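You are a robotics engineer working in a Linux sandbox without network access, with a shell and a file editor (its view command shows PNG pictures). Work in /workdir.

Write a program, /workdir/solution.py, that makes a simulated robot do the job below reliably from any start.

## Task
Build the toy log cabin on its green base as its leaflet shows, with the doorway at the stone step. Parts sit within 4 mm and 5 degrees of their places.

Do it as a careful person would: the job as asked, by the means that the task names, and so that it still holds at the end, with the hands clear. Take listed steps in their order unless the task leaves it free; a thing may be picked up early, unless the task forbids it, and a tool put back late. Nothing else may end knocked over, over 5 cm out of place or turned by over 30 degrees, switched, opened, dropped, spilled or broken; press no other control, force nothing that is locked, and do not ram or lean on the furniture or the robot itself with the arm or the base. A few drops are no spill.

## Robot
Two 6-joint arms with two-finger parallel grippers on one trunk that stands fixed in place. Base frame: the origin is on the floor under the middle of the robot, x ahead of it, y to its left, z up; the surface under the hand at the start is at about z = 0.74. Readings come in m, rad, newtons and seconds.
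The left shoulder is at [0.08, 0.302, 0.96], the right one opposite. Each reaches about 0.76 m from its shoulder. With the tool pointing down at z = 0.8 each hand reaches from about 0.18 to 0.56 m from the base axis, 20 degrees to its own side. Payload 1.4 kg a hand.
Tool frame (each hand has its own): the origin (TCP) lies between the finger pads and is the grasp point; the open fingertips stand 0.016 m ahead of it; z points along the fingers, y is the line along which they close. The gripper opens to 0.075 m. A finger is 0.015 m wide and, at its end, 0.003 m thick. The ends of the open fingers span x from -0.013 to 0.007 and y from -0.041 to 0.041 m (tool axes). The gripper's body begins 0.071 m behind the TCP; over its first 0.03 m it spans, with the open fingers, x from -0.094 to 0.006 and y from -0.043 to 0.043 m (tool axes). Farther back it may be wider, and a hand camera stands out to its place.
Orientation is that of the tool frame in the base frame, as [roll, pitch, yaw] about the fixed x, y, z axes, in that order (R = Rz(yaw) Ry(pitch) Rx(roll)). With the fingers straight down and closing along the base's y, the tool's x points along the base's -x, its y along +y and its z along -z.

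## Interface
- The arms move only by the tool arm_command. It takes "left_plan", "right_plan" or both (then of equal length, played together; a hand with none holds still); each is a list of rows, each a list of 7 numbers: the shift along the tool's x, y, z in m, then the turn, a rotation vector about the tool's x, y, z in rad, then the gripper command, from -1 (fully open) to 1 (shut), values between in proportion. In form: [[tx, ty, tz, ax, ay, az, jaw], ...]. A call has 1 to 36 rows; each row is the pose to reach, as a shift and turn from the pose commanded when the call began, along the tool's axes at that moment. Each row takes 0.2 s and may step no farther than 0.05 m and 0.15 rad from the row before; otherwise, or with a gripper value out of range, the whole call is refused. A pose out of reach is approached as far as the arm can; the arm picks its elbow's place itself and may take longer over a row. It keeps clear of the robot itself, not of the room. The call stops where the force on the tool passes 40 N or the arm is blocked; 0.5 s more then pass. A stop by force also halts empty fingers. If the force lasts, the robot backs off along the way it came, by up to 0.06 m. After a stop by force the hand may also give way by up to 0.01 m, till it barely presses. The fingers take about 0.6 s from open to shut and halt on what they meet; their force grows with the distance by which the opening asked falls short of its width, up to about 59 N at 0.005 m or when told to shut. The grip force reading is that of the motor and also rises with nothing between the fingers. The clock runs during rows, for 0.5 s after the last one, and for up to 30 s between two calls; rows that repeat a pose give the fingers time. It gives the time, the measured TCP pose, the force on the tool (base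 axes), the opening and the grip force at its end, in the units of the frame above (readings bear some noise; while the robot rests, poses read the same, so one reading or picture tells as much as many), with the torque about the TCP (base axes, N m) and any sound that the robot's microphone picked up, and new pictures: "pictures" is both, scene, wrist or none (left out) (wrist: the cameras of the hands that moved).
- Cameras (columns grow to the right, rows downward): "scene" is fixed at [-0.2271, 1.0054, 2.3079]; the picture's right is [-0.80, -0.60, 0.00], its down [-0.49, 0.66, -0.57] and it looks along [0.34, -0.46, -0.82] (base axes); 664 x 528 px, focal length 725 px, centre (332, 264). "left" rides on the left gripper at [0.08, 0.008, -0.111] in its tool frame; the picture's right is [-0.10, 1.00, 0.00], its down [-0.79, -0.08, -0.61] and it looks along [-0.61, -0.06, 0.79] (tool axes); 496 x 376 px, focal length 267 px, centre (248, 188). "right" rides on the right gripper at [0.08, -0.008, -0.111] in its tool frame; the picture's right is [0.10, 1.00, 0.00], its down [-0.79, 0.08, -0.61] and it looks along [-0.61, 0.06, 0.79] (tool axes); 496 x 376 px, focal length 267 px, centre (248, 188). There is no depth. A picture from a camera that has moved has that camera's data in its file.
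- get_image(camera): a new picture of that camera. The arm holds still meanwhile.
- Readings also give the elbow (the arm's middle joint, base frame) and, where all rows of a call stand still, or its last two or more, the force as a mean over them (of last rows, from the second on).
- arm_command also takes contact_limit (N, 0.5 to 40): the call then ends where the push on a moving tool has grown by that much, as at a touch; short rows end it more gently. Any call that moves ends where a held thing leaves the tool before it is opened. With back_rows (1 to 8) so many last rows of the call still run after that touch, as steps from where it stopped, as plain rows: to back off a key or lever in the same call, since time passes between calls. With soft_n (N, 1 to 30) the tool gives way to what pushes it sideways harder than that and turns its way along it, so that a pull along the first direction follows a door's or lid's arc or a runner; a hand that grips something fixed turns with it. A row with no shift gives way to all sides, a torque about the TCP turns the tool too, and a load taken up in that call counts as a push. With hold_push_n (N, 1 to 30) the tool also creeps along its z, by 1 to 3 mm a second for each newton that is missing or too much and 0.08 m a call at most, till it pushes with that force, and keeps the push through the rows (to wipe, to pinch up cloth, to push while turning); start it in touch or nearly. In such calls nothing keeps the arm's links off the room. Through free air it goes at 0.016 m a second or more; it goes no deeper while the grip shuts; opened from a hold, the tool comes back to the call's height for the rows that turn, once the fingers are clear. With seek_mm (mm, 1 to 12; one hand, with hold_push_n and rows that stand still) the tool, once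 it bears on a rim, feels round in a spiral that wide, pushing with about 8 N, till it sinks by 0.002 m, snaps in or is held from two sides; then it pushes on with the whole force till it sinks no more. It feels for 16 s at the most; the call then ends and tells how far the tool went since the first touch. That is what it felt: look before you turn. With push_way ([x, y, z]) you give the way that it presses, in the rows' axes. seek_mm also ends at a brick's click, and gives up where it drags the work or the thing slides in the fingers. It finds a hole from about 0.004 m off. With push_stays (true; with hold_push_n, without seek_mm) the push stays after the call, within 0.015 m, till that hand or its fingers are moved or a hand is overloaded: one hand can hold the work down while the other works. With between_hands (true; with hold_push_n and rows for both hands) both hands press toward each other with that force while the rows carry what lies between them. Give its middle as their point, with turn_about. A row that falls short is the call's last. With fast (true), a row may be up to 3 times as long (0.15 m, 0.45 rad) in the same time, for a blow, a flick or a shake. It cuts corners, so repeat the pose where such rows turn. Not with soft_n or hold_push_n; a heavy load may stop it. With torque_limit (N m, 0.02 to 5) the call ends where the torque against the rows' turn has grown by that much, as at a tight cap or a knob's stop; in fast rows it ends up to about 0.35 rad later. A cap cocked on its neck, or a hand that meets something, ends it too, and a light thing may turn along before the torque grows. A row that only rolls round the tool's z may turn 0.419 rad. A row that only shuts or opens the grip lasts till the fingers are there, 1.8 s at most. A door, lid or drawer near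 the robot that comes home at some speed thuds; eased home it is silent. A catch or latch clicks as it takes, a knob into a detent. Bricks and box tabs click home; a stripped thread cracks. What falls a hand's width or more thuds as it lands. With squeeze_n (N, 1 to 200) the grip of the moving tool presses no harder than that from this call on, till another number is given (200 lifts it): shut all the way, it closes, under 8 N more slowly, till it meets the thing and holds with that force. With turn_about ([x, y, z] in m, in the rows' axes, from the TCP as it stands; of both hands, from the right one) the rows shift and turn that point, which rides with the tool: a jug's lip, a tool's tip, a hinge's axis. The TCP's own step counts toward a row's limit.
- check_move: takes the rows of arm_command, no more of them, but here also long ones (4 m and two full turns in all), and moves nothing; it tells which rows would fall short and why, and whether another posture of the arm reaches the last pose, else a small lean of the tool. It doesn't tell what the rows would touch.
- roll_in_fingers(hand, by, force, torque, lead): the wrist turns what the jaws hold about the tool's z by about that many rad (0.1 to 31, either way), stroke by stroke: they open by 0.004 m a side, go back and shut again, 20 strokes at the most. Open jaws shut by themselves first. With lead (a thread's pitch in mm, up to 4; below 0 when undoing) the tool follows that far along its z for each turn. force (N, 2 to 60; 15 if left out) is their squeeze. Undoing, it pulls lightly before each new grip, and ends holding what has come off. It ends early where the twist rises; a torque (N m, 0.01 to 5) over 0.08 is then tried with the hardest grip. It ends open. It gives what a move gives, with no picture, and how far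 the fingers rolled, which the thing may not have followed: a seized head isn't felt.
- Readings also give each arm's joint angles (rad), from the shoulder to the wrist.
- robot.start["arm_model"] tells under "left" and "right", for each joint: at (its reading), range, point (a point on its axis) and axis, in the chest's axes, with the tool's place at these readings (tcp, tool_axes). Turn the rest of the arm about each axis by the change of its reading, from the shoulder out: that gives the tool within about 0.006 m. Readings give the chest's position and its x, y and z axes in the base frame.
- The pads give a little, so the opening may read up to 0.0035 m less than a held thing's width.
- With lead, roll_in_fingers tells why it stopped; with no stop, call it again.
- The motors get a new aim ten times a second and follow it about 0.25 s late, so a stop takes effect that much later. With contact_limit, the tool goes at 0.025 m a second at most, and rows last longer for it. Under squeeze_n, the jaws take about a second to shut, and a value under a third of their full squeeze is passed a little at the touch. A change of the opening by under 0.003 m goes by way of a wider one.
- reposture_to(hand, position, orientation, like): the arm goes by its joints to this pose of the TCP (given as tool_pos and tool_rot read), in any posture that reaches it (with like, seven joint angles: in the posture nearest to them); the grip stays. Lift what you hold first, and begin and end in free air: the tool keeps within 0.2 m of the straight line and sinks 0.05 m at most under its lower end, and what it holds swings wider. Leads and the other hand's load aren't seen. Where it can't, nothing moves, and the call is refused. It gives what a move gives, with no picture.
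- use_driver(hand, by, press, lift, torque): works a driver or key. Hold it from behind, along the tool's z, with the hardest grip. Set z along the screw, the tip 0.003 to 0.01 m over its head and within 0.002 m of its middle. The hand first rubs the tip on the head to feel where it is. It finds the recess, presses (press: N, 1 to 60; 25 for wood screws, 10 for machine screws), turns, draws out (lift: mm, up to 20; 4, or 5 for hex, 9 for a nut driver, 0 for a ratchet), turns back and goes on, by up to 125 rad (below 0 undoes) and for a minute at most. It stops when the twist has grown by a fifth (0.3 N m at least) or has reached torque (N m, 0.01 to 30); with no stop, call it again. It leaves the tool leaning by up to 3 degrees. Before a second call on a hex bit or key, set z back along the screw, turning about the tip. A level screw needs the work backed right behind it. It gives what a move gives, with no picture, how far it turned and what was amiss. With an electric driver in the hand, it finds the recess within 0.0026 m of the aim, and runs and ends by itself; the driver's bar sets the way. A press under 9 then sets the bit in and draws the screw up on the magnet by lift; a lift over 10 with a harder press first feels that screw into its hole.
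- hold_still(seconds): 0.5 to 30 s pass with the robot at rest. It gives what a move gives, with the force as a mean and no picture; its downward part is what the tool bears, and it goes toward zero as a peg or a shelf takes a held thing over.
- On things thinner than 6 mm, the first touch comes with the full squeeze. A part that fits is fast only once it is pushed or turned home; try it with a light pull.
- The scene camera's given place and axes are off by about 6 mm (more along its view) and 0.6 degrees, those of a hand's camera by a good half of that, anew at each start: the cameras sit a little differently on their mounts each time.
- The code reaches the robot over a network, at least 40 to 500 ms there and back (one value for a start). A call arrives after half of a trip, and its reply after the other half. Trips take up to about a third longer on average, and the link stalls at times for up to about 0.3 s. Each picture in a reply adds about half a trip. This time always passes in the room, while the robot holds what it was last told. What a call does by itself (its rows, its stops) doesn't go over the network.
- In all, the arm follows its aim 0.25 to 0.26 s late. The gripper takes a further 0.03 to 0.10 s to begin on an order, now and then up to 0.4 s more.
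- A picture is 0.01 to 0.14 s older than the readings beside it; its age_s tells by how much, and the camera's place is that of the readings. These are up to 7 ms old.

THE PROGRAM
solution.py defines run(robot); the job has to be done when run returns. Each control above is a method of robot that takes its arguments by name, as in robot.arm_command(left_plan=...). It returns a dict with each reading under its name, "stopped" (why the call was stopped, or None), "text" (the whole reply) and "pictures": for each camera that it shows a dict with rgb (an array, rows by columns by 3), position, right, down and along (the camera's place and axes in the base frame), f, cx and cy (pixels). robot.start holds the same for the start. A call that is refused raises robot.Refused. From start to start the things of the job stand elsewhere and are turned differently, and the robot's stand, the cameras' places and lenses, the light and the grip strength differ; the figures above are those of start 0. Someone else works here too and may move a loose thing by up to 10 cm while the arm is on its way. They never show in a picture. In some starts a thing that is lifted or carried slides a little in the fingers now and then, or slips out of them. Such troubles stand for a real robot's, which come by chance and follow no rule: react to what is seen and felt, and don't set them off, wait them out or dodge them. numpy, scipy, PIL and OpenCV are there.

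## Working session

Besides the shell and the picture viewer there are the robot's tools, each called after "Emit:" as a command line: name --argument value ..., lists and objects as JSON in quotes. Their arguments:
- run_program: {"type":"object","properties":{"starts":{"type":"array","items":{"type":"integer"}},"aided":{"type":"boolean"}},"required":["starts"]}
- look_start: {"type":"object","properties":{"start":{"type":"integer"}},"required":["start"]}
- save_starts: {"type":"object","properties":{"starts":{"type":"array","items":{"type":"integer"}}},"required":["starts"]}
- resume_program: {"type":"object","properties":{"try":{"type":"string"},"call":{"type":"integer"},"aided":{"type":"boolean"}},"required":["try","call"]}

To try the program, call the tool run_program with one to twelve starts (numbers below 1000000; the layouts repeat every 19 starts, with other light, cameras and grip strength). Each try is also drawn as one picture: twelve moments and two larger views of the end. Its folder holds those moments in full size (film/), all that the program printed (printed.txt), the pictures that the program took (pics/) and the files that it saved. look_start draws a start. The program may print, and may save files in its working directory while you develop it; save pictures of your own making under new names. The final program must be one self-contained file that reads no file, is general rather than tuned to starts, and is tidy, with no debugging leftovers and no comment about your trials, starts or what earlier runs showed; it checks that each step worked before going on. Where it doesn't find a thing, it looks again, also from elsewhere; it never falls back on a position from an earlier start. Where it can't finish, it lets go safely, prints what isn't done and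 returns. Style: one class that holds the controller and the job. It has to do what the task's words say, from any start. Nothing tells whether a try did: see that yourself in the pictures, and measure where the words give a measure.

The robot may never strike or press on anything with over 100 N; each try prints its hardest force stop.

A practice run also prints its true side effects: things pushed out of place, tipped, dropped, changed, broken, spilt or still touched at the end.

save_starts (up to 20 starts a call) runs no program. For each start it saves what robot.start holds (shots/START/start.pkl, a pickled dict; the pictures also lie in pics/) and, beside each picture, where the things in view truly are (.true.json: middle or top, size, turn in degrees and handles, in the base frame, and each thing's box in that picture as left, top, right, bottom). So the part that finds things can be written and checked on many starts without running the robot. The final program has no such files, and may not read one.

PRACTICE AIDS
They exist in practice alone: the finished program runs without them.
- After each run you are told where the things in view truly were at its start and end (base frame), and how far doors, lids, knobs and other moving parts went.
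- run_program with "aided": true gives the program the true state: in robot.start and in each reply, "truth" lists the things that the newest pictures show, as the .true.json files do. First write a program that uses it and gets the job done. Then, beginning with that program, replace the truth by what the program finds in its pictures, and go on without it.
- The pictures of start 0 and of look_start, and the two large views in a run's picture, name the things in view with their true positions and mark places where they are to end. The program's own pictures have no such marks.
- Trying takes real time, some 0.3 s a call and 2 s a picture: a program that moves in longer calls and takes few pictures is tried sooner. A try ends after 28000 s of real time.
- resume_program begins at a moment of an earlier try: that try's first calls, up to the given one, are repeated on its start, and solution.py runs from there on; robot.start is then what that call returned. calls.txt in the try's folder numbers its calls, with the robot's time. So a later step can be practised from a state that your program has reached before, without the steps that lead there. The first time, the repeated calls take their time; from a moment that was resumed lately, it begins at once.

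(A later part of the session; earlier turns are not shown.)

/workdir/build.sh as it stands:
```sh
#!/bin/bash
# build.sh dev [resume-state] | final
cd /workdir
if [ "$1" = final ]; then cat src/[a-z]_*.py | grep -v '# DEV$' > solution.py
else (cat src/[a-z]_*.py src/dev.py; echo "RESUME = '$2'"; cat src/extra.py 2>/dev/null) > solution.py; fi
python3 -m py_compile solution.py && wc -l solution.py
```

```bash
cd /workdir && cat src/f_look.py src/g_move.py
```

```text
    def look(self, arm, focus=None):
        self.observe(arm, self.robot.get_image(camera=arm.name)['pictures'][arm.name], focus)

    def observe(self, arm, picture, focus=None):
        """Brings all that is known into line with a picture; the part in focus gets more care."""
        view = make_view(picture, arm.cast)
        hidden = self.hidden(view, arm)
        if self.base is None and not self.find_base(view, arm, hidden):
            return
        self.cov[arm.slot, arm.slot][-6:, -6:] += np.diag(DRIFT / 5) ** 2
        areas = [(self.outline(view, arm, part) & ~hidden).sum() for part in self.things()]
        bodies = [arm.hand] + [part for part, area in zip(self.things(), areas) if area > 40]
        trust = np.array([arm.held is None] + [True] * (len(bodies) - 1), float)
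        prior = self.mean
        landmarks = [(area, i) for i, (area, part) in enumerate(zip(areas, self.things()))
                     if part.parent is None and area > 300]
        if landmarks:
            self.take_hint(view, arm, self.things()[max(landmarks)[1]], hidden)
        quality, cov = self.match(view, arm, bodies, trust, (10, 6, 3, 2), prior)
        absent = np.array([0] + [self.absence(view, arm, body, hidden) for body in bodies[1:]])
        self.note('fit', [(b.kind, round(q, 2), round(a, 2)) for b, q, a in zip(bodies, quality, absent)])  # DEV
        gone = (absent > 0.2) | ((quality < 0.5) & [body.parent is None and body is not self.base for body in bodies])
        if gone.any():
            self.mean, trust = prior, trust * ~gone
            quality, cov = self.match(view, arm, bodies, trust, (10, 6, 3, 2), prior)
        self.cov = cov
        for body, share, lack in zip(bodies, quality, absent):
            body.support = share * (lack < 0.2)
        if focus in bodies and focus.support < 0.7:
            self.refit(view, arm, bodies, trust, focus, hidden)
        for part in bodies[1:]:
            if part is not self.base and part.parent is None and self.absence(view, arm, part, hidden) > 0.2:
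                self.forget(part)
        if arm.held is None:
            self.discover(view, arm, hidden)

    def forget(self, part):
        """Strikes a part off the list, and makes the table round its last place worth a look."""
        self.note('forget', part.kind)  # DEV
        self.parts.remove(part)
        self.interest += 0.1 + 2 * (norm(CELLS[:, :2] - self.place(part)[:2, 3], axis=1) < 0.15)
        for arm in self.arms:
            arm.views = None

    def things(self):
        return [self.base, *self.parts] if self.base else []

    def absence(self, view, arm, body, hidden):
        """The share of a body's outline in which the ground shows."""
        labels = view.labels[grown(self.outline(view, arm, body), -1) & ~hidden]
        return ((labels == TABLE) | ((labels == GREEN) & (body is not self.base))).sum() / (len(labels) + 30)

    def shift_by_colour(self, view, arm, body, hidden, steps):
        """The place in the camera's frame, near the known one, where a body covers its colour best."""
        others = [self.outline(view, arm, part) for part in self.parts if part is not body]
        worth = colour_worth(view, body.solid.colour, np.any([hidden, *others], 0))
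        return climb(view, worth, body.solid.bulk, self.relate(arm.camera, [body])[0][0], steps)[1]

    def take_hint(self, view, arm, body, hidden):
        """Where the camera's place is too unsure for edges, starts from a body's patch of colour."""
        (place,), effect = self.relate(arm.camera, [body])
        doubt = effect @ self.cov @ effect.T
        if np.sqrt(np.trace(doubt[:3, :3])) * view.focal / norm(place[:3, 3]) < 6:
            return
        steps = np.diag(spread(8, 8, 6, 2, 2, 3))[range(6) if body is self.base else [0, 1]]
        found = self.shift_by_colour(view, arm, body, hidden, steps)
        sigma = spread(2, 2, 2, 1.5, 1.5, 1) if body is self.base else spread(2, 2, 9, 9, 9, 9)
        miss, cov = twist_to(place, found), self.cov
        if miss @ inv(doubt + np.diag(sigma ** 2)) @ miss < 36:
            self.assume(arm.camera, body, found, sigma)
        self.cov = cov

    def refit(self, view, arm, bodies, trust, part, hidden):
        """Fits a part afresh from several starts, and keeps the best fit if it is clearly better."""
        index = bodies.index(part)
        trust = np.where(np.arange(len(bodies)) == index, 1, trust)
        sigma = spread(5, 5, 0.2, 1, 0.2, 5) if part.parent is None else spread(4, 2, 4, 4, 6, 3)
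        found = self.shift_by_colour(view, arm, part, hidden, np.diag(sigma)[[0, 1, 5]])
        now = self.local(part)
        starts = [now, inv(self.place(part.parent)) @ self.place(arm.camera) @ found]
        starts += [now @ pose((x * MM, 0, z * MM)) for x, z in ((-5, 0), (5, 0), (0, 5))[:2 + bool(part.parent)]]
        mean, cov = self.mean, self.cov
        best = (part.support + 0.1, mean, cov, part.anchor)
        for start in starts:
            self.mean, self.cov = mean.copy(), cov.copy()
            self.reset(part, part.parent, start, sigma)
            quality, fitted = self.match(view, arm, bodies, trust, (6, 3, 2), self.mean)
            self.note('refit', part.kind, round(quality[index], 2), twist_to(now, self.local(part)) / UNIT)  # DEV
            if quality[index] > best[0] and self.absence(view, arm, part, hidden) < 0.1:
                best, part.support = (quality[index], self.mean, fitted, start), quality[index]
        _, self.mean, self.cov, part.anchor = best

    def find_base(self, view, arm, hidden):
        if ((view.labels == GREEN) & ~hidden).sum() < 8000:
            return False
        camera = self.place(arm.camera)
        misfit, place = recognise_base(view, camera, hidden)
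        self.note('base', round(misfit, 2))  # DEV
        step = silhouette(view, shape(SHAPES['base'].pieces[1:2]), place)
        if misfit < 0.15 and (step & ~hidden & (view.labels > GREEN)).sum() > max(200, 0.6 * step.sum()):
            self.base = self.new_frame(None, level(camera @ place, TABLE_Z), spread(40, 40, 0.1, 0.05, 0.05, 10),
                                       kind='base', solid=SHAPES['base'], support=1)
        return self.base is not None

    def discover(self, view, arm, hidden):
        """Adds the loose parts that show whole and are not known well, and maps the free table."""
        sure = [part for part in self.things() if part is self.base or part.parent or part.support > 0.8]
        known = grown(np.any([self.outline(view, arm, part) for part in sure], 0), 3)
        cut = hidden.copy()
        cut[[0, -1]] = cut[:, [0, -1]] = True
        camera, ground_shows = self.place(arm.camera), known | (view.labels == TABLE)
        odd = np.zeros_like(cut)
        for colours, kinds in (([WOOD, BROWN, RED], KINDS[:-1]), ([GREY], KINDS[-1:])):
            patches = grown(grown(np.isin(view.labels, colours) & ~known & ~hidden, -1), 1)
            blobs = cv2.connectedComponents(patches.astype(np.uint8))[1]
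            for index in np.flatnonzero(np.bincount(blobs.ravel())[1:] > 120) + 1:
                blob = blobs == index
                ring = grown(blob, 5) & ~grown(blob, 2) & ~cut
                if not ring.any() or ground_shows[ring].mean() < 0.7:
                    continue
                corners = ground(view, camera, np.argwhere(blob)[::20, ::-1], TABLE_Z)
                if norm(corners - camera[:3, 3], axis=1).max() < 2.4 * (camera[2, 3] - TABLE_Z):
                    odd |= blob & (GREY not in colours and norm(np.ptp(corners, axis=0)) < 0.25)
                    if not (grown(blob, 3) & cut).any():
                        self.add_part(view, arm, *recognise(view, camera, blob, known, kinds))
        known = grown(np.any([self.outline(view, arm, part) for part in self.things()], 0), 4)
        self.map_table(view, camera, cut, known, grown(odd & ~known, -3))

    def add_part(self, view, arm, score, kind, place):
        """Takes a guess for a part if its edges bear it out better than those of a part known there."""
        if score < 0.7:
            return
        mean, cov = self.mean, self.cov
        part = self.new_frame(None, place, spread(8, 8, 0.2, 1, 0.2, 8), kind=kind, solid=SHAPES[kind],
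                              seat=None, failures=no_failures(kind))
        (_, part.support), self.cov = self.match(view, arm, [arm.hand, part], np.arange(2), (5, 3, 2), self.mean)
        rivals = [other for other in self.parts if other.parent is None and room_between(
            carry_balls(place, np.zeros((1, 4))), [other.solid], [self.place(other)]) < 0.003]
        self.note('new', kind, round(score, 2), round(part.support, 2), len(rivals))  # DEV
        if part.support < max([0.7] + [other.support + 0.05 for other in rivals]):
            self.mean, self.cov = mean, cov
        elif [other.kind for other in rivals] == [kind]:
            same = rivals[0]
            turns = part.solid.symmetries
            turn = turns[np.trace(inv(self.place(same)) @ self.place(part) @ turns, axis1=1, axis2=2).argmax()]
            self.reset(same, part, turn, np.zeros(6))
            self.hand_over(same, None)
            same.support, self.mean, self.cov = part.support, self.mean[:-6], self.cov[:-6, :-6]
        else:
            self.parts = [other for other in self.parts if other not in rivals] + [part]

    def map_table(self, view, camera, cut, known, odd):
        """Notes where the table shows. Round odd patches, which no known part explains, interest grows."""
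        points = carry(inv(camera), CELLS)
        x, y = np.clip(project(view, points), 0, view.size - 1).astype(int).T
        seen = ~cut[y, x] & (norm(points, axis=1) < 2.5 * (camera[2, 3] - TABLE_Z))
        self.table += np.where(view.labels[y, x] == TABLE, 1, -0.3 * ~known[y, x]) * seen
        round_odd = grown((seen & odd[y, x]).reshape(len(CELL_X), -1), 7).ravel()
        self.interest = np.where(round_odd, 3, self.interest * np.where(seen, 0.08, 1))

    # Moving. Paths are planned in true joint angles.

    def solve(self, arm, hands):
        """The true joint angles that bring the hand to these poses, and whether they do."""
        return inverse(arm.chain, inv(self.local(arm.parent)) @ hands @ inv(self.local(arm.hand)))

    def hand_at(self, arm, angles):
        return self.local(arm.parent) @ forward(arm.chain, angles)[0] @ self.local(arm.hand)

    def reading_for(self, arm, angles, lag):
        return angles - self.errors(arm, angles - self.errors(arm, angles, lag)[0], lag)[0]

    def take_readings(self, arm, angles):
        turn, arm.angles = angles - arm.angles, angles
        arm.lag = np.clip(arm.lag + turn / PLAY, -1, 1)
        kept, drift = np.exp(-norm(turn) / 0.4), slice(arm.slot.stop - 6, arm.slot.stop)
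        self.mean[drift] *= kept
        self.cov[drift] *= kept
        self.cov[:, drift] *= kept
        self.cov[drift, drift] += np.diag(DRIFT ** 2) * (1 - kept ** 2)

    def send(self, arm, commands, opening=None, **options):
        """Plays joint commands as rows; a new opening comes with the last. Gives the last reply."""
        for first in range(0, len(commands), 36):
            tools = forward(arm.chain, np.array([arm.command, *commands[first:first + 36]]))[0]
            rows = np.c_[twist_to(tools[0], tools[1:]), np.full(len(tools) - 1, 1 - 2 * arm.opening / OPEN)]
            last = first + 36 >= len(commands)
            if last and opening is not None:
                arm.opening, rows[-1, 6] = opening, 1 - 2 * opening / OPEN
            reply = self.robot.arm_command(**{arm.name + '_plan': rows.tolist()}, **(options if last else {}))
            arm.command = commands[first:first + 36][-1]
            if reply['stopped']:
                break
        return reply

    def read(self, reply):
        for arm in self.arms:
            arm.width = reply[arm.name + '_width']
            self.take_readings(arm, joint_readings(arm.chain, reply, arm.name))

    def drive(self, arm, path, step=STRIDE, look=True, focus=None, free=True):
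        """Moves through joint angles, making up for friction and backlash, and then looks.

        Joints that are to stay get a command in the middle of their dead band, where they don't creep.
        """
        commands, corners = [arm.command], []
        here, lag, way = self.true_angles(arm), arm.lag, np.zeros(6)
        for there in path:
            way = np.where(abs(there - here) > 1e-4, np.sign(there - here), way)
            lag = np.where(way, way, lag)
            lead = way * (dead_band(arm.chain, there) + np.where(way > 0, *arm.push)) - SAG
            if step < STRIDE:
                commands += joint_steps(arm.chain, commands[-1], self.reading_for(arm, here, lag) + lead, STRIDE)
            corners.append(self.reading_for(arm, there, lag))
            commands += joint_steps(arm.chain, commands[-1], corners[-1] + lead, step)
            here = there
        rest = max(2 - len(commands), min(1 + look, len(commands) // 4))
        reply = self.send(arm, commands[1:] + commands[-1:] * rest, **({'pictures': 'wrist'} if look else {}))
        for corner in corners[:-1] if not reply['stopped'] else ():
            self.take_readings(arm, corner)
        self.read(reply)
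        miss = (arm.angles - corners[-1]) * abs(way)
        self.note('drive', len(commands) - 1 + rest, way.astype(int), miss * 1000, reply['stopped'] or '')  # DEV
        if reply['stopped']:
            arm.command, arm.trim = arm.angles, 1
        elif step == STRIDE:
            arm.command = arm.command + miss * np.where(abs(miss) > 0.025, 0.8, arm.trim)
            arm.push, arm.trim = arm.push / 2, 0.25
        elif free:
            arm.push = np.clip(arm.push - 0.5 * miss * way * np.array([way > 0, way < 0]), -0.005, 0.01)
        if arm.held and arm.width < arm.held.width / 2:
            raise Slipped
        if look:
            picture = reply['pictures'].get(arm.name)
            self.observe(arm, picture, focus) if picture else self.look(arm, focus)
        return not reply['stopped']

    def relax(self, arm, **options):
        self.drive(arm, [self.true_angles(arm)], CREEP, **options)

    def set_fingers(self, arm, opening):
        slack = joint_steps(arm.chain, arm.command, arm.angles - SAG, STRIDE) or [arm.command]
        self.read(self.send(arm, slack + slack[-1:], opening, squeeze_n=SQUEEZE))

    def joint_twists(self, arm, frame):
        """A frame's twist for each joint's turn, as columns."""
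        return adjoint(inv(self.place(frame)) @ self.place(arm)) @ forward(arm.chain, self.true_angles(arm))[1]

    def nudge(self, arm, frame, goal, gauge):
        """Brings a frame nearer to a goal, by those joints that do more good than their jitter harms."""
        angles = self.true_angles(arm)
        in_tool = inv(self.place(arm)) @ self.place(frame)
        shoulder = self.local(arm.parent)
        choices = []
        for used in np.array(list(product((0, 1), repeat=6)))[1:]:
            there = angles
            for _ in range(2):
                tool, twists, _ = forward(arm.chain, there)
                miss = gauge @ twist_to(shoulder @ tool @ in_tool, goal)
                effects = gauge @ adjoint(inv(in_tool)) @ twists * used
                turn = np.linalg.solve(effects.T @ effects + 100 * np.eye(6), effects.T @ miss)
                there = there + turn
            choices.append((((miss - effects @ turn) ** 2).sum() + ((effects * JITTER) ** 2).sum(), there))
        return self.drive(arm, [min(choices, key=lambda choice: choice[0])[1]], CREEP, look=False)

    def misfit(self, frame, goal, gauge):
        """How far a frame is from a goal. A gauge turns a twist into shares of what is allowed."""
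        self.note('miss', twist_to(self.place(frame), goal) / UNIT, (gauge @ twist_to(self.place(frame), goal)))  # DEV
        return abs(gauge @ twist_to(self.place(frame), goal)).max()

    def settle(self, arm, frame, goal, gauge, tries):
        """Nudges a frame to a goal by the arm's readings alone."""
        for done in range(tries):
            if self.misfit(frame, goal, gauge) < 1 + done / 15 or not self.nudge(arm, frame, goal, gauge):
                break

    def steer(self, arm, frame, goal, gauge, focus):
        """Settles and looks till a frame is seen at its goal, which is asked for anew after each look."""
        for done in range(4):
            if self.misfit(frame, goal(), gauge) < 1.2 + done / 8:
                return True
            if done == 3 or norm(twist_to(self.place(frame), goal())[:3]) > 0.08:
                return False
            self.settle(arm, frame, goal(), gauge, 6)
            self.relax(arm, focus=focus)

    def hand_cloud(self, arm, opening):
        """The balls that stand for a hand and what it holds."""
        held = [carry_balls(self.local(arm.held), part_balls(arm.held.solid))] if arm.held else []
        return np.vstack([hand_balls(round(opening, 3)), *held])

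    def room(self, arm, angles, opening, skip=None):
        """How much room an arm has at each of these postures; the fingers may come closest."""
        hands, wrist = self.hand_at(arm, angles), forward(arm.chain, angles)[2][..., 3:5, :]
        wrist = np.concatenate([carry(self.local(arm.parent), wrist), np.full((len(angles), 2, 1), 0.05)], -1)
        balls = np.concatenate([carry_balls(hands, self.hand_cloud(arm, opening)), wrist], 1)
        others = [part for part in self.things() if part is not skip and part is not arm.held]
        gaps = room_between(balls, [part.solid for part in others], map(self.place, others))
        gaps = np.minimum(gaps, room_between(balls, *zip(*self.fixtures)) - 0.004)
        y, z, radius = np.moveaxis(balls[..., 1:], -1, 0)
        gaps = np.minimum(gaps, np.minimum(y - self.sides[0], self.sides[1] - y) - radius)
        gaps = np.minimum(gaps, np.minimum(y * arm.side + 0.27, z - TABLE_Z + 0.02 * (radius == 0)) - radius)
        return (gaps - 0.006 * (radius > 0)).min(1)

    def travel(self, arm, hand, **options):
        """Takes the hand to a pose by the lowest path that keeps well over all that stands on the table."""
        for other in self.arms:
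            if other is not arm and not other.parked:
                self.park(other)
        arm.parked = False
        start, goal = self.true_angles(arm), self.solve(arm, hand)[0]
        ends = self.hand_at(arm, np.array([start, goal]))
        hang = carry(ends, self.hand_cloud(arm, arm.opening)[:, :3])[..., 2].min(1) - ends[:, 2, 3]
        near = norm(ends[0, :2, 3] - ends[1, :2, 3]) < 0.03 and norm(twist_to(*ends)[3:]) < 0.3
        floor = ends[:, 2, 3].max() if near else TABLE_Z + 0.064 - hang.min()
        routes = []
        for pull, height in product((0, 0.06, 0.14), floor + np.arange(0, 0.17, 0.02)):
            tops = ends.copy()
            tops[:, 2, 3] = np.maximum(ends[:, 2, 3], height)
            vias = self.hand_at(arm, np.linspace(*self.solve(arm, tops)[0], 4))
            vias[:, 2, 3] = np.linspace(*tops[:, 2, 3], 4)
            vias[:, 0, 3] -= np.clip(vias[:, 0, 3] - 0.42, 0, pull)
            path = np.vstack([self.solve(arm, np.concatenate([tops[:1], vias, tops[1:]]))[0], goal])
            samples = np.linspace(path[:-2], path[1:-1], 7).reshape(-1, 6)
            room = self.room(arm, samples, max(arm.opening, arm.width)).min()
            routes.append((room, path))
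            if room >= (0.008 if near else 0.016):
                break
        room, path = max(routes, key=lambda route: route[0])
        self.note('travel', len(routes), round(room * 1000))  # DEV
        for i in reversed(range(len(path) - 1)):
            path[i] = np.where(abs(path[i] - path[i + 1]) < 0.01, path[i + 1], path[i])
        return self.drive(arm, path, **options)

    def park(self, arm):
        arm.parked = True
        self.travel(arm, hand_pose((0.26, arm.side * 0.36, 0.96), 10 * arm.side), look=False)
        arm.parked = True
```

```bash
cd /workdir && cat src/h_survey.py src/i_plan.py src/j_work.py src/z_run.py src/dev.py src/extra.py load.py
```

```text
    # Finding the parts.

    def best_view(self, interest):
        """The arm and hand pose whose picture would show most of the cells of interest."""
        cells = np.arange(len(CELLS)).reshape(len(CELL_X), -1)[::4, ::4].ravel()
        x, y, yaw, lean = np.array(list(product((0.25, 0.33, 0.41, 0.49), np.arange(-0.06, 0.5, 0.08),
                                                range(-90, 91, 30), (-10, 5, 20, 35)))).T
        views = []
        for arm in self.arms:
            hands = hand_pose(np.c_[x, y * arm.side, 0.955 + lean * MM], yaw * arm.side, lean)
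            if arm.views is None:
                angles, reached = self.solve(arm, hands)
                arm.views = 1.0 * (reached & (self.room(arm, angles, OPEN) > 0.02))
            usable = np.flatnonzero(arm.views)
            hands = hands[usable]
            points = carry(inv(hands @ self.local(arm.camera)), CELLS[cells])
            right, down = np.moveaxis(points[..., :2] / np.maximum(points[..., 2:], 0.01), -1, 0)
            worth = np.clip((0.85 - abs(right)) * 5, 0, 1) * np.clip((0.27 - abs(down + 0.39)) * 8, 0, 1)
            scores = worth * np.clip((0.55 - norm(points, axis=-1)) * 6, 0, 1) @ interest[cells]
            scores *= (0.8 if arm.parked else 1) * (1 - 0.3 * norm(hands[:, :3, 3] - self.place(arm.hand)[:3, 3], axis=1))
            scores *= arm.views[usable]
            views.append((scores.max(), arm, hands[scores.argmax()], usable[scores.argmax()]))
        score, arm, hand, best = max(views, key=lambda view: view[0])
        arm.views[(np.hypot(x - x[best], y - y[best]) < 0.09) & (yaw == yaw[best])] *= 0.5
        return score, arm, hand

    def look_at(self, arm, point, yaw, lean, distance):
        """Looks at a point from a given side, if there is room for that."""
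        hand = hand_pose((0, 0, 0), yaw * arm.side, lean)
        hand[:3, 3] = point - carry(hand @ self.local(arm.camera), np.array([[0, -0.3, 0.95]]) * distance)[0]
        hand[2, 3] = max(hand[2, 3], point[2] + 0.1)
        angles = self.solve(arm, hand)[0]
        if self.room(arm, angles[None], OPEN)[0] > 0.015:
            self.travel(arm, self.hand_at(arm, angles))

    def search(self, enough=np.inf):
        """Looks where there is most to see, till all parts are known and no view is worth enough."""
        for _ in range(30):
            kinds = [part.kind for part in self.parts]
            missing = any(kinds.count(kind) < sum(seat.kind == kind for seat in SEATS) for kind in KINDS)
            if not missing and enough == np.inf:
                return
            score, arm, hand = self.best_view(self.interest)
            self.note('survey', round(score), len(kinds))  # DEV
            if score < (1 if missing else enough):
                return
            arm.opening = OPEN
            self.travel(arm, hand)

    def survey(self):
        """Looks round till the base, the leaflet and all parts are known."""
        for arm in self.arms:
            self.fit_fingers(arm, self.robot.start['pictures'][arm.name])
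        spots = [(0.41, 0.02), (0.5, -0.05), (0.32, 0.05), (0.42, -0.12), (0.45, 0.15)]
        for arm, yaw, spot in product(self.arms, (-10, -70), spots):
            if self.base is None:
                self.look_at(arm, np.array([*spot, TABLE_Z]), yaw, 10, 0.35)
        if self.base is None:
            raise GiveUp('the base was not found')
        for arm in sorted(self.arms, key=lambda arm: arm.parked):
            for side in ((-80, 5, 0.28), (15, 15, 0.28)):
                self.look_at(arm, self.place(self.base)[:3, 3] + 0.02 * UP, *side)
        self.search(40)
        self.map_room()

    def map_room(self):
        """Takes the leaflet's place and the table's sides from the map."""
        score, place = leaflet_place(self.table)
        if score > 0.4:
            self.fixtures[1] = (SHAPES['leaflet'], place)
        free = (self.table > 0).reshape(len(CELL_X), -1).sum(0) > 20
        self.sides = CELL_Y[free][[0, -1]]
        self.note('room', round(score, 2), place[:2, 3], round(np.arctan2(place[1, 0], place[0, 0]) / DEG), self.sides)  # DEV

    # Planning.

    def rate(self, arm, part, places, among=True):
        """The cost of each grip on a part at each of these places, in each of its turns."""
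        grips = grips_for(part.kind)
        tools, openings = np.array([grip.tool for grip in grips]), np.array([grip.opening for grip in grips])
        backs = pose([grip.back * (grip.rise + 0.01) for grip in grips])
        places = (places[:, None] @ part.solid.symmetries)[:, :, None]
        costs = np.zeros((*places.shape[:2], len(grips))) + np.where(among, 0, np.inf)
        for hands in (places @ tools, places @ backs @ tools):
            for opening in np.unique(openings):
                chosen = np.isfinite(costs) & (openings == opening)
                angles, reached = self.solve(arm, hands[chosen])
                room = np.zeros(len(angles))
                room[reached] = self.room(arm, angles[reached], opening, part)
                strain = (np.maximum(0.9 - angles[:, 2], 0) / 0.4) ** 2 + (np.maximum(0.006 - room, 0) / 0.003) ** 2
                costs[chosen] += np.where(room > MM, strain, np.inf)
        return costs

    def best_move(self, arm, part, here, there, place):
        """The cheapest way to take a part to a place, given the costs of the grips at both ends."""
        grips = grips_for(part.kind)
        costs = here[:, None] + there + [grip.cost for grip in grips]
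        first, second, index = np.unravel_index(costs.argmin(), costs.shape)
        turn, grip = part.solid.symmetries[first], Record(**vars(grips[index]))
        grip.tool, grip.back = turn @ grip.tool, turn[:3, :3] @ grip.back
        return Record(cost=costs.min(), arm=arm, part=part, grip=grip, place=place, key=(first, index),
                      turn=part.solid.symmetries[second] @ inv(turn))

    def free_spots(self, part):
        """Places on the table, in reach of an arm, where a part has room all round."""
        x, y, yaw = np.array(list(product(np.arange(0.27, 0.6, 0.04), np.arange(-0.4, 0.45, 0.04), range(0, 180, 30)))).T
        spots = pose(np.c_[x, y, 0 * x + TABLE_Z - part.solid.low[2]]) @ turned('z', yaw)
        balls = carry_balls(spots, part_balls(part.solid))
        others = [other for other in self.things() if other is not part]
        room = room_between(balls, [other.solid for other in others], map(self.place, others))
        room = np.minimum(room, room_between(balls, *zip(*self.fixtures))).min(1)
        cells = ((balls[..., :2] - CELLS[0, :2]) / CELL).round().astype(int)
        free = grown(self.table.reshape(len(CELL_X), -1) >= 0, -4)[cells[..., 0], cells[..., 1]].all(1)
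        chosen = np.flatnonzero(free & (room > 0.012) & (np.hypot(x - 0.06, abs(y) - 0.3) < 0.52))
        return spots[np.random.default_rng(0).permutation(chosen)[:120]]

    def plan(self, seat, parts):
        """The best move toward filling a seat: straight there, or first to a spot for a new grip."""
        goal = (self.place(self.base) @ seat.place)[None]
        there = {arm: self.rate(arm, parts[0], goal)[0] for arm in self.arms}
        here = {(arm, part): self.rate(arm, part, self.place(part)[None])[0] + part.failures[arm.name]
                for arm, part in product(self.arms, parts)}
        moves = [self.best_move(arm, part, costs, there[arm], None) for (arm, part), costs in here.items()]
        if min(move.cost for move in moves) > 7:
            costs = np.array([grip.cost for grip in grips_for(seat.kind)])

            def cheapest(rates):
                rates = rates.min(0) + costs
                return np.isfinite(rates) & (rates <= np.sort(rates)[7])

            part = min(parts, key=lambda part: min((here[arm, part] + costs).min() for arm in self.arms))
            spots = self.free_spots(part)
            onward = [(self.rate(arm, part, spots, cheapest(there[arm])) + there[arm].min(0) + costs).min((1, 2))
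                      for arm in self.arms]
            for arm in self.arms:
                rates = self.rate(arm, part, spots, cheapest(here[arm, part]))
                for spot, rate, rest in zip(spots, rates, np.min(onward, 0)):
                    moves.append(self.best_move(arm, part, here[arm, part], rate, spot))
                    moves[-1].cost += 3 + min(rest, 30 + 50 * norm((spot - goal[0])[:2, 3]))
        move = min(moves, key=lambda move: move.cost)
        self.note('plan', seat.kind, move.arm.name, round(move.cost, 1), self.place(move.part)[:2, 3], move.grip.label, 'direct' if move.place is None else move.place[:2, 3])  # DEV
        return move if np.isfinite(move.cost) else None

    def seat_place(self, seat):
        """A seat's pose on the base, shifted with the parts that it rests on."""
        points, shifts = carry(seat.place, seat.bearings), np.zeros(seat.bearings.shape)
        for below in self.parts:
            if below.seat and SEATS.index(below.seat) < SEATS.index(seat):
                inside = np.max([depth_in(hull, carry(inv(below.due), points)) for hull in below.solid.hulls], 0) > -MM
                shifts[inside] = (carry(self.local(below) @ inv(below.due), points) - points)[inside]
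        shifts -= np.clip(shifts, -seat.slack, seat.slack)
        span = points[-1] - points[0]
        yaw = np.cross(span, shifts[-1] - shifts[0])[2] / (span @ span + 1e-9)
        return pose(points.mean(0) + shifts.mean(0), yaw * UP) @ pose(-points.mean(0)) @ seat.place

    # Handling the parts.

    def pick(self, arm, part, grip):
        """Grips a part and lifts it. Gives up if the part is not as it was seen before."""
        def above(height):
            return lambda: self.place(part) @ pose(grip.back * height) @ grip.tool

        def in_place():
            return (part in self.parts and part.support > 0.5
                    and self.room(arm, self.solve(arm, above(0)())[0][None], grip.opening, part)[0] > -MM)

        arm.opening, part.support = grip.opening, 0
        self.travel(arm, above(grip.rise + 0.015)(), focus=part)
        rough = np.diag(1 / spread(7, (grip.opening - grip.width) / MM / 4, 7, 3, 3, 3))
        if not (in_place() and self.steer(arm, arm.hand, above(grip.rise + 0.013), rough, part) and in_place()):
            return False
        fine = np.diag(1 / spread(2.5, 2, 1.5, 2, 2.5, 2))
        self.settle(arm, arm.hand, above(0)(), fine, 4)
        if self.misfit(arm.hand, above(0)(), fine) > 2:
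            return False
        self.hand_over(part, arm.hand)
        arm.held, part.seat, part.grip = part, None, grip
        self.set_fingers(arm, 0)
        part.width = arm.width
        self.note('gripped', round(arm.width / MM, 1), 'of', grip.width / MM)  # DEV
        if not -0.005 < arm.width - grip.width < 0.003:
            self.let_go(arm, None)
            return False
        across = abs(grip.tool[:2, 1]).argmax()
        squared = np.array([across == 0, across == 1, False, across == 1 and not grip.rounded, across == 0, True])
        self.loosen(part, np.where(squared, spread(5, 5, 5, 5, 5, 5), spread(0.6, 0.6, 0.4, 1, 0.7, 1)))
        self.assume(arm.hand, part, inv(grip.tool), np.where(squared, spread(0.3, 0.3, 0.3, 0.5, 0.5, 0.5), 9))
        self.back_off(arm, self.place(part)[:3, 2], 0.035, part)
        return arm.held is part

    def back_off(self, arm, way, distance, focus=None):
        hands = pose(np.outer((0.3, 1), way * distance)) @ self.place(arm.hand)
        self.drive(arm, self.solve(arm, hands)[0], 2 * CREEP, focus=focus)

    def let_go(self, arm, parent):
        part, arm.held = arm.held, None
        self.hand_over(part, parent)
        self.set_fingers(arm, min(part.grip.opening, part.grip.width + 0.012))

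    def press(self, arm, part, height):
        """Lowers a held part by the shoulder alone, a little firmer each time, till it is this low."""
        for firmness in (0.001, 0.003, 0.005):
            place = self.place(part)
            if place[2, 3] > height:
                rise = place[2, :3] @ self.joint_twists(arm, part)[:3, 1]
                turn = SHOULDER * (height - firmness - place[2, 3]) / rise
                self.drive(arm, [self.true_angles(arm) + turn], CREEP, look=False, free=False)
        return self.place(part)[2, 3] < height + MM

    def lower(self, arm, part, goal, stages, tolerance):
        """Lines a held part up so that the shoulder's arc leads it past each rim, and lowers it."""
        upright = adjoint(inv(level(goal(), goal()[2, 3])) @ goal())
        for hover, rim, depth in stages:
            arc = self.joint_twists(arm, part)[:, 1]
            arc /= (upright @ arc)[2]
            shear = np.eye(6) - np.outer(upright @ arc - np.eye(6)[2], np.eye(6)[2])
            self.steer(arm, part, lambda: moved(pose(rim * UP) @ goal(), arc * (hover - rim)),
                       shear @ upright / tolerance[:, None], part)
            passed = self.press(arm, part, goal()[2, 3] + depth)
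            self.loosen(self.base, spread(0.3, 0.3, 0, 0, 0, 0.1))
            self.loosen(part, spread(0.2, 0.2, 0.2, 0.5, 0.5, 0.2))
            self.relax(arm, focus=part)
            self.note('lower', passed, twist_to(goal(), self.place(part)) / UNIT)  # DEV
            if self.place(part)[2, 3] > goal()[2, 3] + depth + MM:
                break
            tolerance = tolerance * [1, 2, 1, 1, 1, 2]

    def put(self, arm, part, move, seat):
        """Sets a held part into its seat, or down on a spot of the table, and lets go."""
        def goal():
            return moved((self.place(self.base) @ self.seat_place(seat) if seat else move.place) @ move.turn, aside)

        stages, bearings = (seat.stages, seat.bearings) if seat else (np.array([(8, 0, 0.8)]) * MM, np.zeros((1, 3)))
        tolerance, aside = FINE[part.kind] * (1 if seat else [4, 4, 2, 1, 1, 4]), np.zeros(6)
        self.loosen(part, spread(0.3, 0.3, 0.3, 0.4, 0.4, 0.3))
        self.travel(arm, pose((stages[0, 0] + 0.01) * UP) @ goal() @ inv(self.local(part)), focus=part)
        for attempt in range(6):
            self.lower(arm, part, goal, stages, tolerance)
            if (carry(self.place(part), bearings) - carry(goal(), bearings))[:, 2].max() < 0.0026:
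                break
            self.back_off(arm, UP, stages[0, 0] + 0.002 + goal()[2, 3] - self.place(part)[2, 3], part)
            aside = self.random.uniform(-1, 1, 6) * tolerance * [1, 1, 0, 0, 0, 1] * min(attempt / 2, 1.5)
        aside = np.zeros(6)
        way = goal()[:3, :3] @ part.grip.back
        if seat:
            self.let_go(arm, self.base)
            part.seat, part.due = seat, seat.place @ move.turn
            self.reset(part, self.base, self.seat_place(seat) @ move.turn, spread(1.2, 1.2, 2, 2, 1.5, 1.5))
        else:
            self.let_go(arm, None)
            self.reset(part, None, level(self.place(part), move.place[2, 3]), spread(2, 2, 0.2, 1, 0.2, 2))
        self.back_off(arm, way, part.grip.rise + 0.012, part)

    def is_seated(self, part):
        """Whether a part lies in its seat. If so, the filter is told that it lies flat there."""
        seat = part.seat
        rest = self.seat_place(seat) @ inv(seat.place) @ part.due
        heights = (carry(inv(rest) @ self.local(part), seat.bearings) - seat.bearings)[:, 2]
        miss = twist_to(part.due, self.local(part))
        self.note('seated', part.kind, miss / UNIT, heights / MM, round(part.support, 2))  # DEV
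        if heights.max() > 0.0027 or norm(miss[:3]) > 0.0037 or norm(miss[3:]) > 4.5 * DEG:
            return False
        self.assume(self.base, part, rest, spread(5, 5, 0.3, 0.7, 0.3 if len(heights) > 1 else 1, 5))
        return True

    def fill(self, seat):
        """Puts a part into a seat."""
        for _ in range(8):
            self.checkpoint(seat)  # DEV
            self.search()
            parts = [part for part in self.parts if part.kind == seat.kind and part.parent is None]
            parts = [part for part in self.parts if part.seat is seat] or parts
            if not parts:
                raise GiveUp(f'no {seat.kind} was found')
            move = self.plan(seat, parts)
            if move is None:
                raise GiveUp(f'no {seat.kind} is in reach')
            arm, part = move.arm, move.part
            try:
                if not self.pick(arm, part, move.grip):
                    part.failures[arm.name][move.key] += 2
                    continue
                part.failures = no_failures(part.kind)
                self.put(arm, part, move, seat if move.place is None else None)
            except Slipped:
                self.note('SLIPPED')  # DEV
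                self.let_go(arm, None)
                self.forget(part)
                self.back_off(arm, UP, 0.04)
            if part.seat and self.is_seated(part):
                return
        raise GiveUp(f'a {seat.kind} could not be seated')

    def run(self):
        try:
            if self.base is None:  # DEV
                pass  # DEV
            else:  # DEV
                self.survey = lambda: None  # DEV
            self.survey()
            for seat in SEATS[:self.limit]:
                if not any(part.seat is seat and self.is_seated(part) for part in self.parts):
                    self.fill(seat)
        except GiveUp as reason:
            print('Not finished:', reason)
        for arm in self.arms:
            self.park(arm)


def run(robot):
    CabinBuilder(robot).run()


# ---- development hooks ----
import io, os, pickle, time, traceback, types
UNIT = spread(1, 1, 1, 1, 1, 1)
np.set_printoptions(precision=1, suppress=True, linewidth=200)


def draw(rgb, s, k=2):
    im = cv2.resize(rgb[..., ::-1].astype(np.uint8), None, fx=k, fy=k, interpolation=cv2.INTER_CUBIC)
    for p, f, c in zip(s.pixels, s.found, s.edges.coloured):
        cv2.circle(im, tuple(((p * k - .5) * 8).astype(int).tolist()), 6, ((0, 255, 0) if c else (255, 255, 0)) if f else ((0, 0, 255) if c else (255, 0, 255)), -1, cv2.LINE_AA, 3)
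    return im


class Saver(pickle.Pickler):
    def persistent_id(self, o):
        if o is Record: return ('R',)
        if isinstance(o, Record):
            for k, v in SHAPES.items():
                if o is v: return ('S', k)
            for i, v in enumerate(SEATS):
                if o is v: return ('T', i)
            if o is ROBOT_BODY: return ('B',)
            if o is UNSEEN: return ('U',)


class Loader(pickle.Unpickler):
    def persistent_load(self, p):
        return {'R': lambda: Record, 'S': lambda: SHAPES[p[1]], 'T': lambda: SEATS[p[1]], 'B': lambda: ROBOT_BODY, 'U': lambda: UNSEEN}[p[0]]()


class Spy:
    def __init__(s, robot): s.r, s.start, s.Refused, s.calls, s.last, s.log = robot, robot.start, robot.Refused, 0, robot.start, []
    def __getattr__(s, name):
        def call(**kw):
            r = getattr(s.r, name)(**kw); s.calls += 1
            if name != 'check_move': s.last = r
            s.log.append((s.calls, name, kw, {k: v for k, v in r.items() if k not in ('pictures',)}))
            return r
        return call


class Dev(CabinBuilder):
    n = 0; lines = None; saving = True; quiet = True
    def note(self, *a):
        def f(x):
            if isinstance(x, list) and x and isinstance(x[0], tuple): return ' '.join('%s:%s%s' % (y[0][:3], y[1], '/%s' % y[2] if y[2] > .03 else '') for y in x)
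            if isinstance(x, np.ndarray) and x.shape == (2,): return str(x.round(3).tolist())
            return str(x)
        line = 'c%d p%d ' % (getattr(self.robot, 'calls', 0), self.n) + ' '.join(map(f, a))
        if self.lines is not None: self.lines.append(line)
        if not self.quiet: print(line)
    def state(self):
        return {k: (v.astype(np.float32) if k in ('table', 'interest') else v) for k, v in vars(self).items() if k not in ('robot', 'shown', 'first', 'last_view', 'lines', 'quiet', 'saving', 'survey')}
    def dump(self, name, *more):
        with open(name, 'wb') as f: Saver(f).dump((self.state(), *more))
    limit = 18
    def checkpoint(self, seat):
        if self.saving: self.dump('st/seat%02d_c%d.pkl' % (SEATS.index(seat), self.robot.calls))
    def match(self, *a):
        r = super().match(*a)
        if getattr(self, 'first', None) is None: self.first = self.shown
        return r
    def observe(self, arm, picture, focus=None):
        self.n += 1; self.first = None
        if self.saving:
            p = dict(picture); p['rgb'] = cv2.imencode('.png', p['rgb'])[1]
            self.dump('st/%03d.pkl' % self.n, arm, p, focus)
        before = self.place(arm.hand); t = time.process_time()
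        super().observe(arm, picture, focus)
        self.note('seen', arm.name, '%.1fs' % (time.process_time() - t), twist_to(before, self.place(arm.hand)) / UNIT, *(['held', twist_to(arm.held.anchor, self.local(arm.held)) / UNIT] if arm.held else []))
        if self.saving and self.first is not None: cv2.imwrite('st/%03d.jpg' % self.n, draw(picture['rgb'], self.first)[:560])


def restore(path, robot=None):
    with open(path, 'rb') as f: state, *more = Loader(f).load()
    b = Dev.__new__(Dev); vars(b).update(state); b.robot = robot
    return b, *more


def run(robot):
    os.makedirs('st', exist_ok=True)
    spy = Spy(robot)
    if RESUME:
        b = restore(RESUME, spy)[0]; spy.calls = int(RESUME.split('_c')[-1][:-4])
    else: b = Dev(spy)
    b.lines = []; t = time.time()
    try: b.run()
    except Exception: print(traceback.format_exc()[-1500:])
    finally:
        open('log.txt', 'w').write('\n'.join(b.lines) + '\n'); b.dump('end.pkl'); pickle.dump(spy.log, open('calls.pkl', 'wb'))
        print('pictures', b.n, 'calls', spy.calls, 'clock', spy.last['clock'], 'real', round(time.time() - t), 'parts', len(b.parts))
Dev.limit = 18
import glob,pickle,time,sys
_src=''.join(open(f).read() for f in sorted(glob.glob('/workdir/src/[a-z]_*.py'))+['/workdir/src/dev.py'])
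open('/tmp/prog.py','w').write(_src)
exec(compile(_src,'/tmp/prog.py','exec'))
from mont import mont
Dev.saving=False; Dev.quiet=False
PAL=np.array([(200,120,60),(0,200,0),(0,200,255),(0,70,150),(0,0,255),(128,128,128)],np.uint8)
def rundir(n): return glob.glob('/workdir/runs/%03d_*'%int(n))[0]
def picture(run,n):
    b,arm,p,focus=restore(rundir(run)+'/st/%03d.pkl'%n); p['rgb']=cv2.imdecode(p['rgb'],1); b.n-=1; return b,arm,p,focus
```

```bash
cd /workdir && ./build.sh dev
```

```text
1645 solution.py
```

Emit:
run_program --starts '[5,3]'

```text
start 5: the program ran to its end; ended at 1168 s after 463 calls; force stops 0; side effects: none; picture: runs/012_start5/film.png
truly, at the start (base frame, m): cabin base middle [0.399, 0.023, 0.756], turned -84.0 degrees; short log middle [0.3, 0.503, 0.75], turned -159.0 degrees; short log middle [0.422, 0.373, 0.75], turned -147.0 degrees; long log middle [0.29, 0.27, 0.75], turned -81.0 degrees; medium log middle [0.321, -0.14, 0.75], turned 8.0 degrees; medium log middle [0.332, -0.214, 0.75], turned 0.0 degrees; short log middle [0.341, 0.442, 0.75], turned -34.0 degrees; short log middle [0.526, 0.42, 0.75], turned -63.0 degrees; long log middle [0.345, 0.273, 0.75], turned -93.0 degrees; medium log middle [0.334, -0.264, 0.75], turned 4.0 degrees; medium log middle [0.322, -0.316, 0.75], turned -3.0 degrees; long log middle [0.504, 0.276, 0.75], turned -92.0 degrees; long log middle [0.421, 0.241, 0.75], turned -80.0 degrees; gable middle [0.388, -0.359, 0.765], turned 89.0 degrees; roof panel middle [0.465, -0.224, 0.749], turned -84.0 degrees; gable middle [0.308, -0.479, 0.765], turned -33.0 degrees
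truly, at the end (base frame, m): cabin base middle [0.399, 0.023, 0.756], turned -84.0 degrees; short log middle [0.363, 0.075, 0.772], turned -85.0 degrees; short log middle [0.363, 0.074, 0.792], turned 95.0 degrees; long log middle [0.448, 0.027, 0.811], turned 96.0 degrees; medium log middle [0.403, 0.078, 0.782], turned 5.0 degrees; medium log middle [0.414, -0.031, 0.782], turned 5.0 degrees; short log middle [0.374, -0.035, 0.772], turned -84.0 degrees; short log middle [0.374, -0.035, 0.792], turned -85.0 degrees; long log middle [0.368, 0.02, 0.811], turned 96.0 degrees; medium log middle [0.414, -0.032, 0.802], turned 5.0 degrees; long log middle [0.449, 0.027, 0.772], turned 96.0 degrees; long log middle [0.448, 0.026, 0.792], turned 96.0 degrees; gable middle [0.403, 0.078, 0.837], turned 96.0 degrees; roof panel middle [0.447, 0.025, 0.847], turned -84.0 degrees; gable middle [0.415, -0.033, 0.837], turned 96.0 degrees; roof panel middle [0.37, 0.017, 0.847], turned -84.0 degrees
pictures 172 calls 463 clock 1167.6 real 1842 parts 18

start 3: the program ran to its end; ended at 2292 s after 938 calls; force stops 0; side effects: none; picture: runs/012_start3/film.png
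truly, at the start (base frame, m): cabin base middle [0.447, -0.019, 0.756], turned -97.0 degrees; short log middle [0.384, 0.445, 0.75], turned 72.0 degrees; short log middle [0.315, 0.369, 0.75], turned -63.0 degrees; long log middle [0.342, 0.229, 0.75], turned -89.0 degrees; medium log middle [0.401, -0.197, 0.75], turned 6.0 degrees; medium log middle [0.365, -0.256, 0.75], turned 4.0 degrees; short log middle [0.579, 0.448, 0.75], turned 108.0 degrees; short log middle [0.603, 0.345, 0.75], turned 134.0 degrees; long log middle [0.395, 0.216, 0.75], turned -98.0 degrees; medium log middle [0.415, -0.31, 0.75], turned 8.0 degrees; medium log middle [0.385, -0.367, 0.75], turned 10.0 degrees; long log middle [0.451, 0.241, 0.75], turned -83.0 degrees; long log middle [0.566, 0.257, 0.75], turned -26.0 degrees; gable middle [0.371, -0.432, 0.765], turned -78.0 degrees; roof panel middle [0.63, -0.432, 0.749], turned -71.0 degrees; gable middle [0.354, -0.55, 0.765], turned 26.0 degrees
truly, at the end (base frame, m): cabin base middle [0.448, -0.019, 0.756], turned -97.0 degrees; short log middle [0.426, 0.04, 0.772], turned 82.0 degrees; short log middle [0.411, -0.069, 0.772], turned -97.0 degrees; long log middle [0.499, -0.025, 0.812], turned -98.0 degrees; medium log middle [0.466, 0.034, 0.782], turned -8.0 degrees; medium log middle [0.453, -0.074, 0.802], turned -8.0 degrees; short log middle [0.427, 0.04, 0.792], turned 82.0 degrees; short log middle [0.413, -0.068, 0.792], turned 82.0 degrees; long log middle [0.498, -0.025, 0.772], turned -97.0 degrees; medium log middle [0.452, -0.074, 0.782], turned -8.0 degrees; medium log middle [0.468, 0.035, 0.802], turned -8.0 degrees; long log middle [0.499, -0.025, 0.792], turned -98.0 degrees; long log middle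 [0.42, -0.013, 0.812], turned -98.0 degrees; gable middle [0.467, 0.04, 0.84], turned -94.0 degrees; roof panel middle [0.63, -0.432, 0.749], turned -71.0 degrees; gable middle [0.451, -0.075, 0.837], turned 82.0 degrees
Not finished: no ridge beam is in reach
pictures 274 calls 938 clock 2292.0 real 4690 parts 18
```

```bash
cd /workdir; ls runs; ls runs/012_start5 runs/012_start5/film; grep -E "plan|seated|gripped|SLIP|forget|room" runs/012_start5/log.txt
```

```text
002_start6
003_start10
004_start10
005_start9
006_start9
007_start13
008_start5
009_start5
010_start5
011_start5
012_start3
012_start5
runs/012_start5:
calls.pkl
calls.txt
end.pkl
film
film.png
log.txt
pics
printed.txt
solution.py
st

runs/012_start5/film:
00_0s.png
01_54s.png
02_85s.png
03_149s.png
04_216s.png
05_271s.png
06_378s.png
07_470s.png
08_655s.png
09_911s.png
10_1015s.png
11_1168s.png
c19 p13 room 0.84 [0.615, -0.035] 0 [-0.58, 0.615]
c19 p13 plan long log left 0.4 [0.495, 0.276] (-12, 0, 0, 10, 0) direct
c22 p14 gripped 19.7 of 21.0
c33 p19 seated long log [-0.5  0.1 -0.2 -0.1 -0.2  0.3] [-0.367, -0.078] 0.97
c33 p19 plan short log left 0.4 [0.29, 0.504] (0, 0, 90, 0, 0) direct
c38 p20 gripped 53.6 of 54.0
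c47 p25 seated short log [ 0.8  0.9  0.6 -0.7 -0.  -0.2] [0.6] 0.98
c47 p25 plan short log left 0.4 [0.331, 0.442] (0, 0, 90, 0, 0) direct
c51 p26 gripped 53.7 of 54.0
c62 p31 seated short log [ 0.3  0.9  0.8 -0.3  0.5  0.8] [0.8] 1.0
c62 p31 plan medium log left 0.0 [0.312, -0.141] (-3, 0, 0, 10, 0) direct
c65 p32 gripped 19.5 of 21.0
c67 p34 forget chimney
c78 p37 seated medium log [-1.1  0.1  0.  -0.  -0.3 -0.2] [-0.191, 0.214] 0.94
c79 p38 plan medium log right 0.0 [0.323, -0.215] (-3, 0, 0, 0, 0) direct
c84 p39 gripped 20.0 of 21.0
c97 p45 seated medium log [-0.7 -0.9  0.2  0.  -0.3 -0.4] [0.042, 0.423] 0.96
c97 p45 plan long log left 0.0 [0.411, 0.241] (-12, 0, 0, 0, 0) direct
c102 p46 gripped 19.7 of 21.0
c110 p51 seated long log [-0.6 -1.   0.6 -0.  -0.  -0. ] [0.514, 0.593] 0.92
c110 p51 plan short log left 0.0 [0.411, 0.374] (0, 0, 90, 0, 0) direct
c114 p52 gripped 53.6 of 54.0
c124 p57 seated short log [-0.5 -1.6  1.5  0.6 -0.3 -0.1] [1.5] 0.98
c124 p57 plan short log left 0.0 [0.515, 0.421] (0, 0, 90, 10, 0) direct
c129 p58 gripped 53.6 of 54.0
c130 p59 forget chimney
c150 p65 seated short log [ 0.4  1.2  1.4  0.6  0.2 -0.2] [1.4] 0.92
c151 p66 plan medium log right 0.5 [0.326, -0.265] (-3, 0, 0, 10, 0) direct
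c155 p67 gripped 19.7 of 21.0
c157 p69 forget chimney
c185 p77 seated medium log [-1.7 -1.5  0.6 -0.  -0.4 -0.1] [-0.018, 0.574] 0.88
c188 p79 plan medium log right 0.0 [0.313, -0.317] (-3, 0, 0, 10, 0) direct
c192 p80 gripped 19.8 of 21.0
c207 p86 forget chimney
c207 p86 seated medium log [-0.7 -0.4  0.6 -0.  -0.5 -0.2] [0.11, 0.783] 0.89
c209 p87 plan long log left 0.0 [0.279, 0.27] (-12, 0, 0, 0, 0) direct
c212 p88 gripped 20.1 of 21.0
c228 p95 seated long log [ 0.  -2.3  1.1 -0.1 -0.3  0.2] [0.326, 0.876] 0.93
c228 p95 plan long log left 0.0 [0.335, 0.273] (-12, 0, 0, 0, 0) direct
c231 p96 gripped 19.8 of 21.0
c244 p102 seated long log [-0.1 -1.8  0.9  0.1 -0.   0.4] [0.303, 0.399] 0.81
c244 p102 plan gable right 0.3 [0.38, -0.36] (-14, 0, 0, 20, 0) direct
c248 p103 gripped 17.7 of 18.0
c250 p105 forget chimney
c262 p109 seated gable [-1.2  0.   0.6  0.2 -0.   0.4] [0.145, 0.194] 0.79
c265 p111 plan gable right 0.0 [0.3, -0.481] (-14, 0, 0, 10, 0) direct
c269 p112 gripped 17.5 of 18.0
c271 p114 forget chimney
c280 p117 seated gable [ 1.   0.4  0.7 -0.3  0.1  0.1] [0.12, 0.008] 0.7
c280 p117 plan ridge beam left 2.8 [0.633, 0.297] (0, 0, 90, 30, 0) direct
c286 p118 gripped 6.0 of 6.8
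c288 p120 forget chimney
c346 p132 seated ridge beam [-0.7  1.7  0.8  0.6 -0.   0.8] [-0.435, -0.375] 0.9
c359 p141 plan roof panel right 2.6 [0.457, -0.225] (0, 0, 90, 50, 0) direct
c363 p142 gripped 4.9 of 5.2
c376 p147 forget chimney
c376 p147 seated roof panel [-2.3  2.3  0.4 -0.3  0.4  0.4] [0.39, 0.217] 0.85
c376 p147 plan roof panel right 0.2 [0.557, -0.22] (0, 0, 90, 10, 0) direct
c384 p149 gripped 5.2 of 5.2
c409 p160 seated roof panel [-2.5 -0.4  2.4 -1.6  0.4  0.3] [0.955, -0.424] 0.78
c409 p160 plan chimney left 0.3 [0.577, 0.258] (0, 0, 0, 20, 0) direct
c413 p161 gripped 25.2 of 25.8
c461 p172 seated chimney [ 0.4 -1.2  1.9  0.1  0.8  0. ] [0.6] 0.96
```

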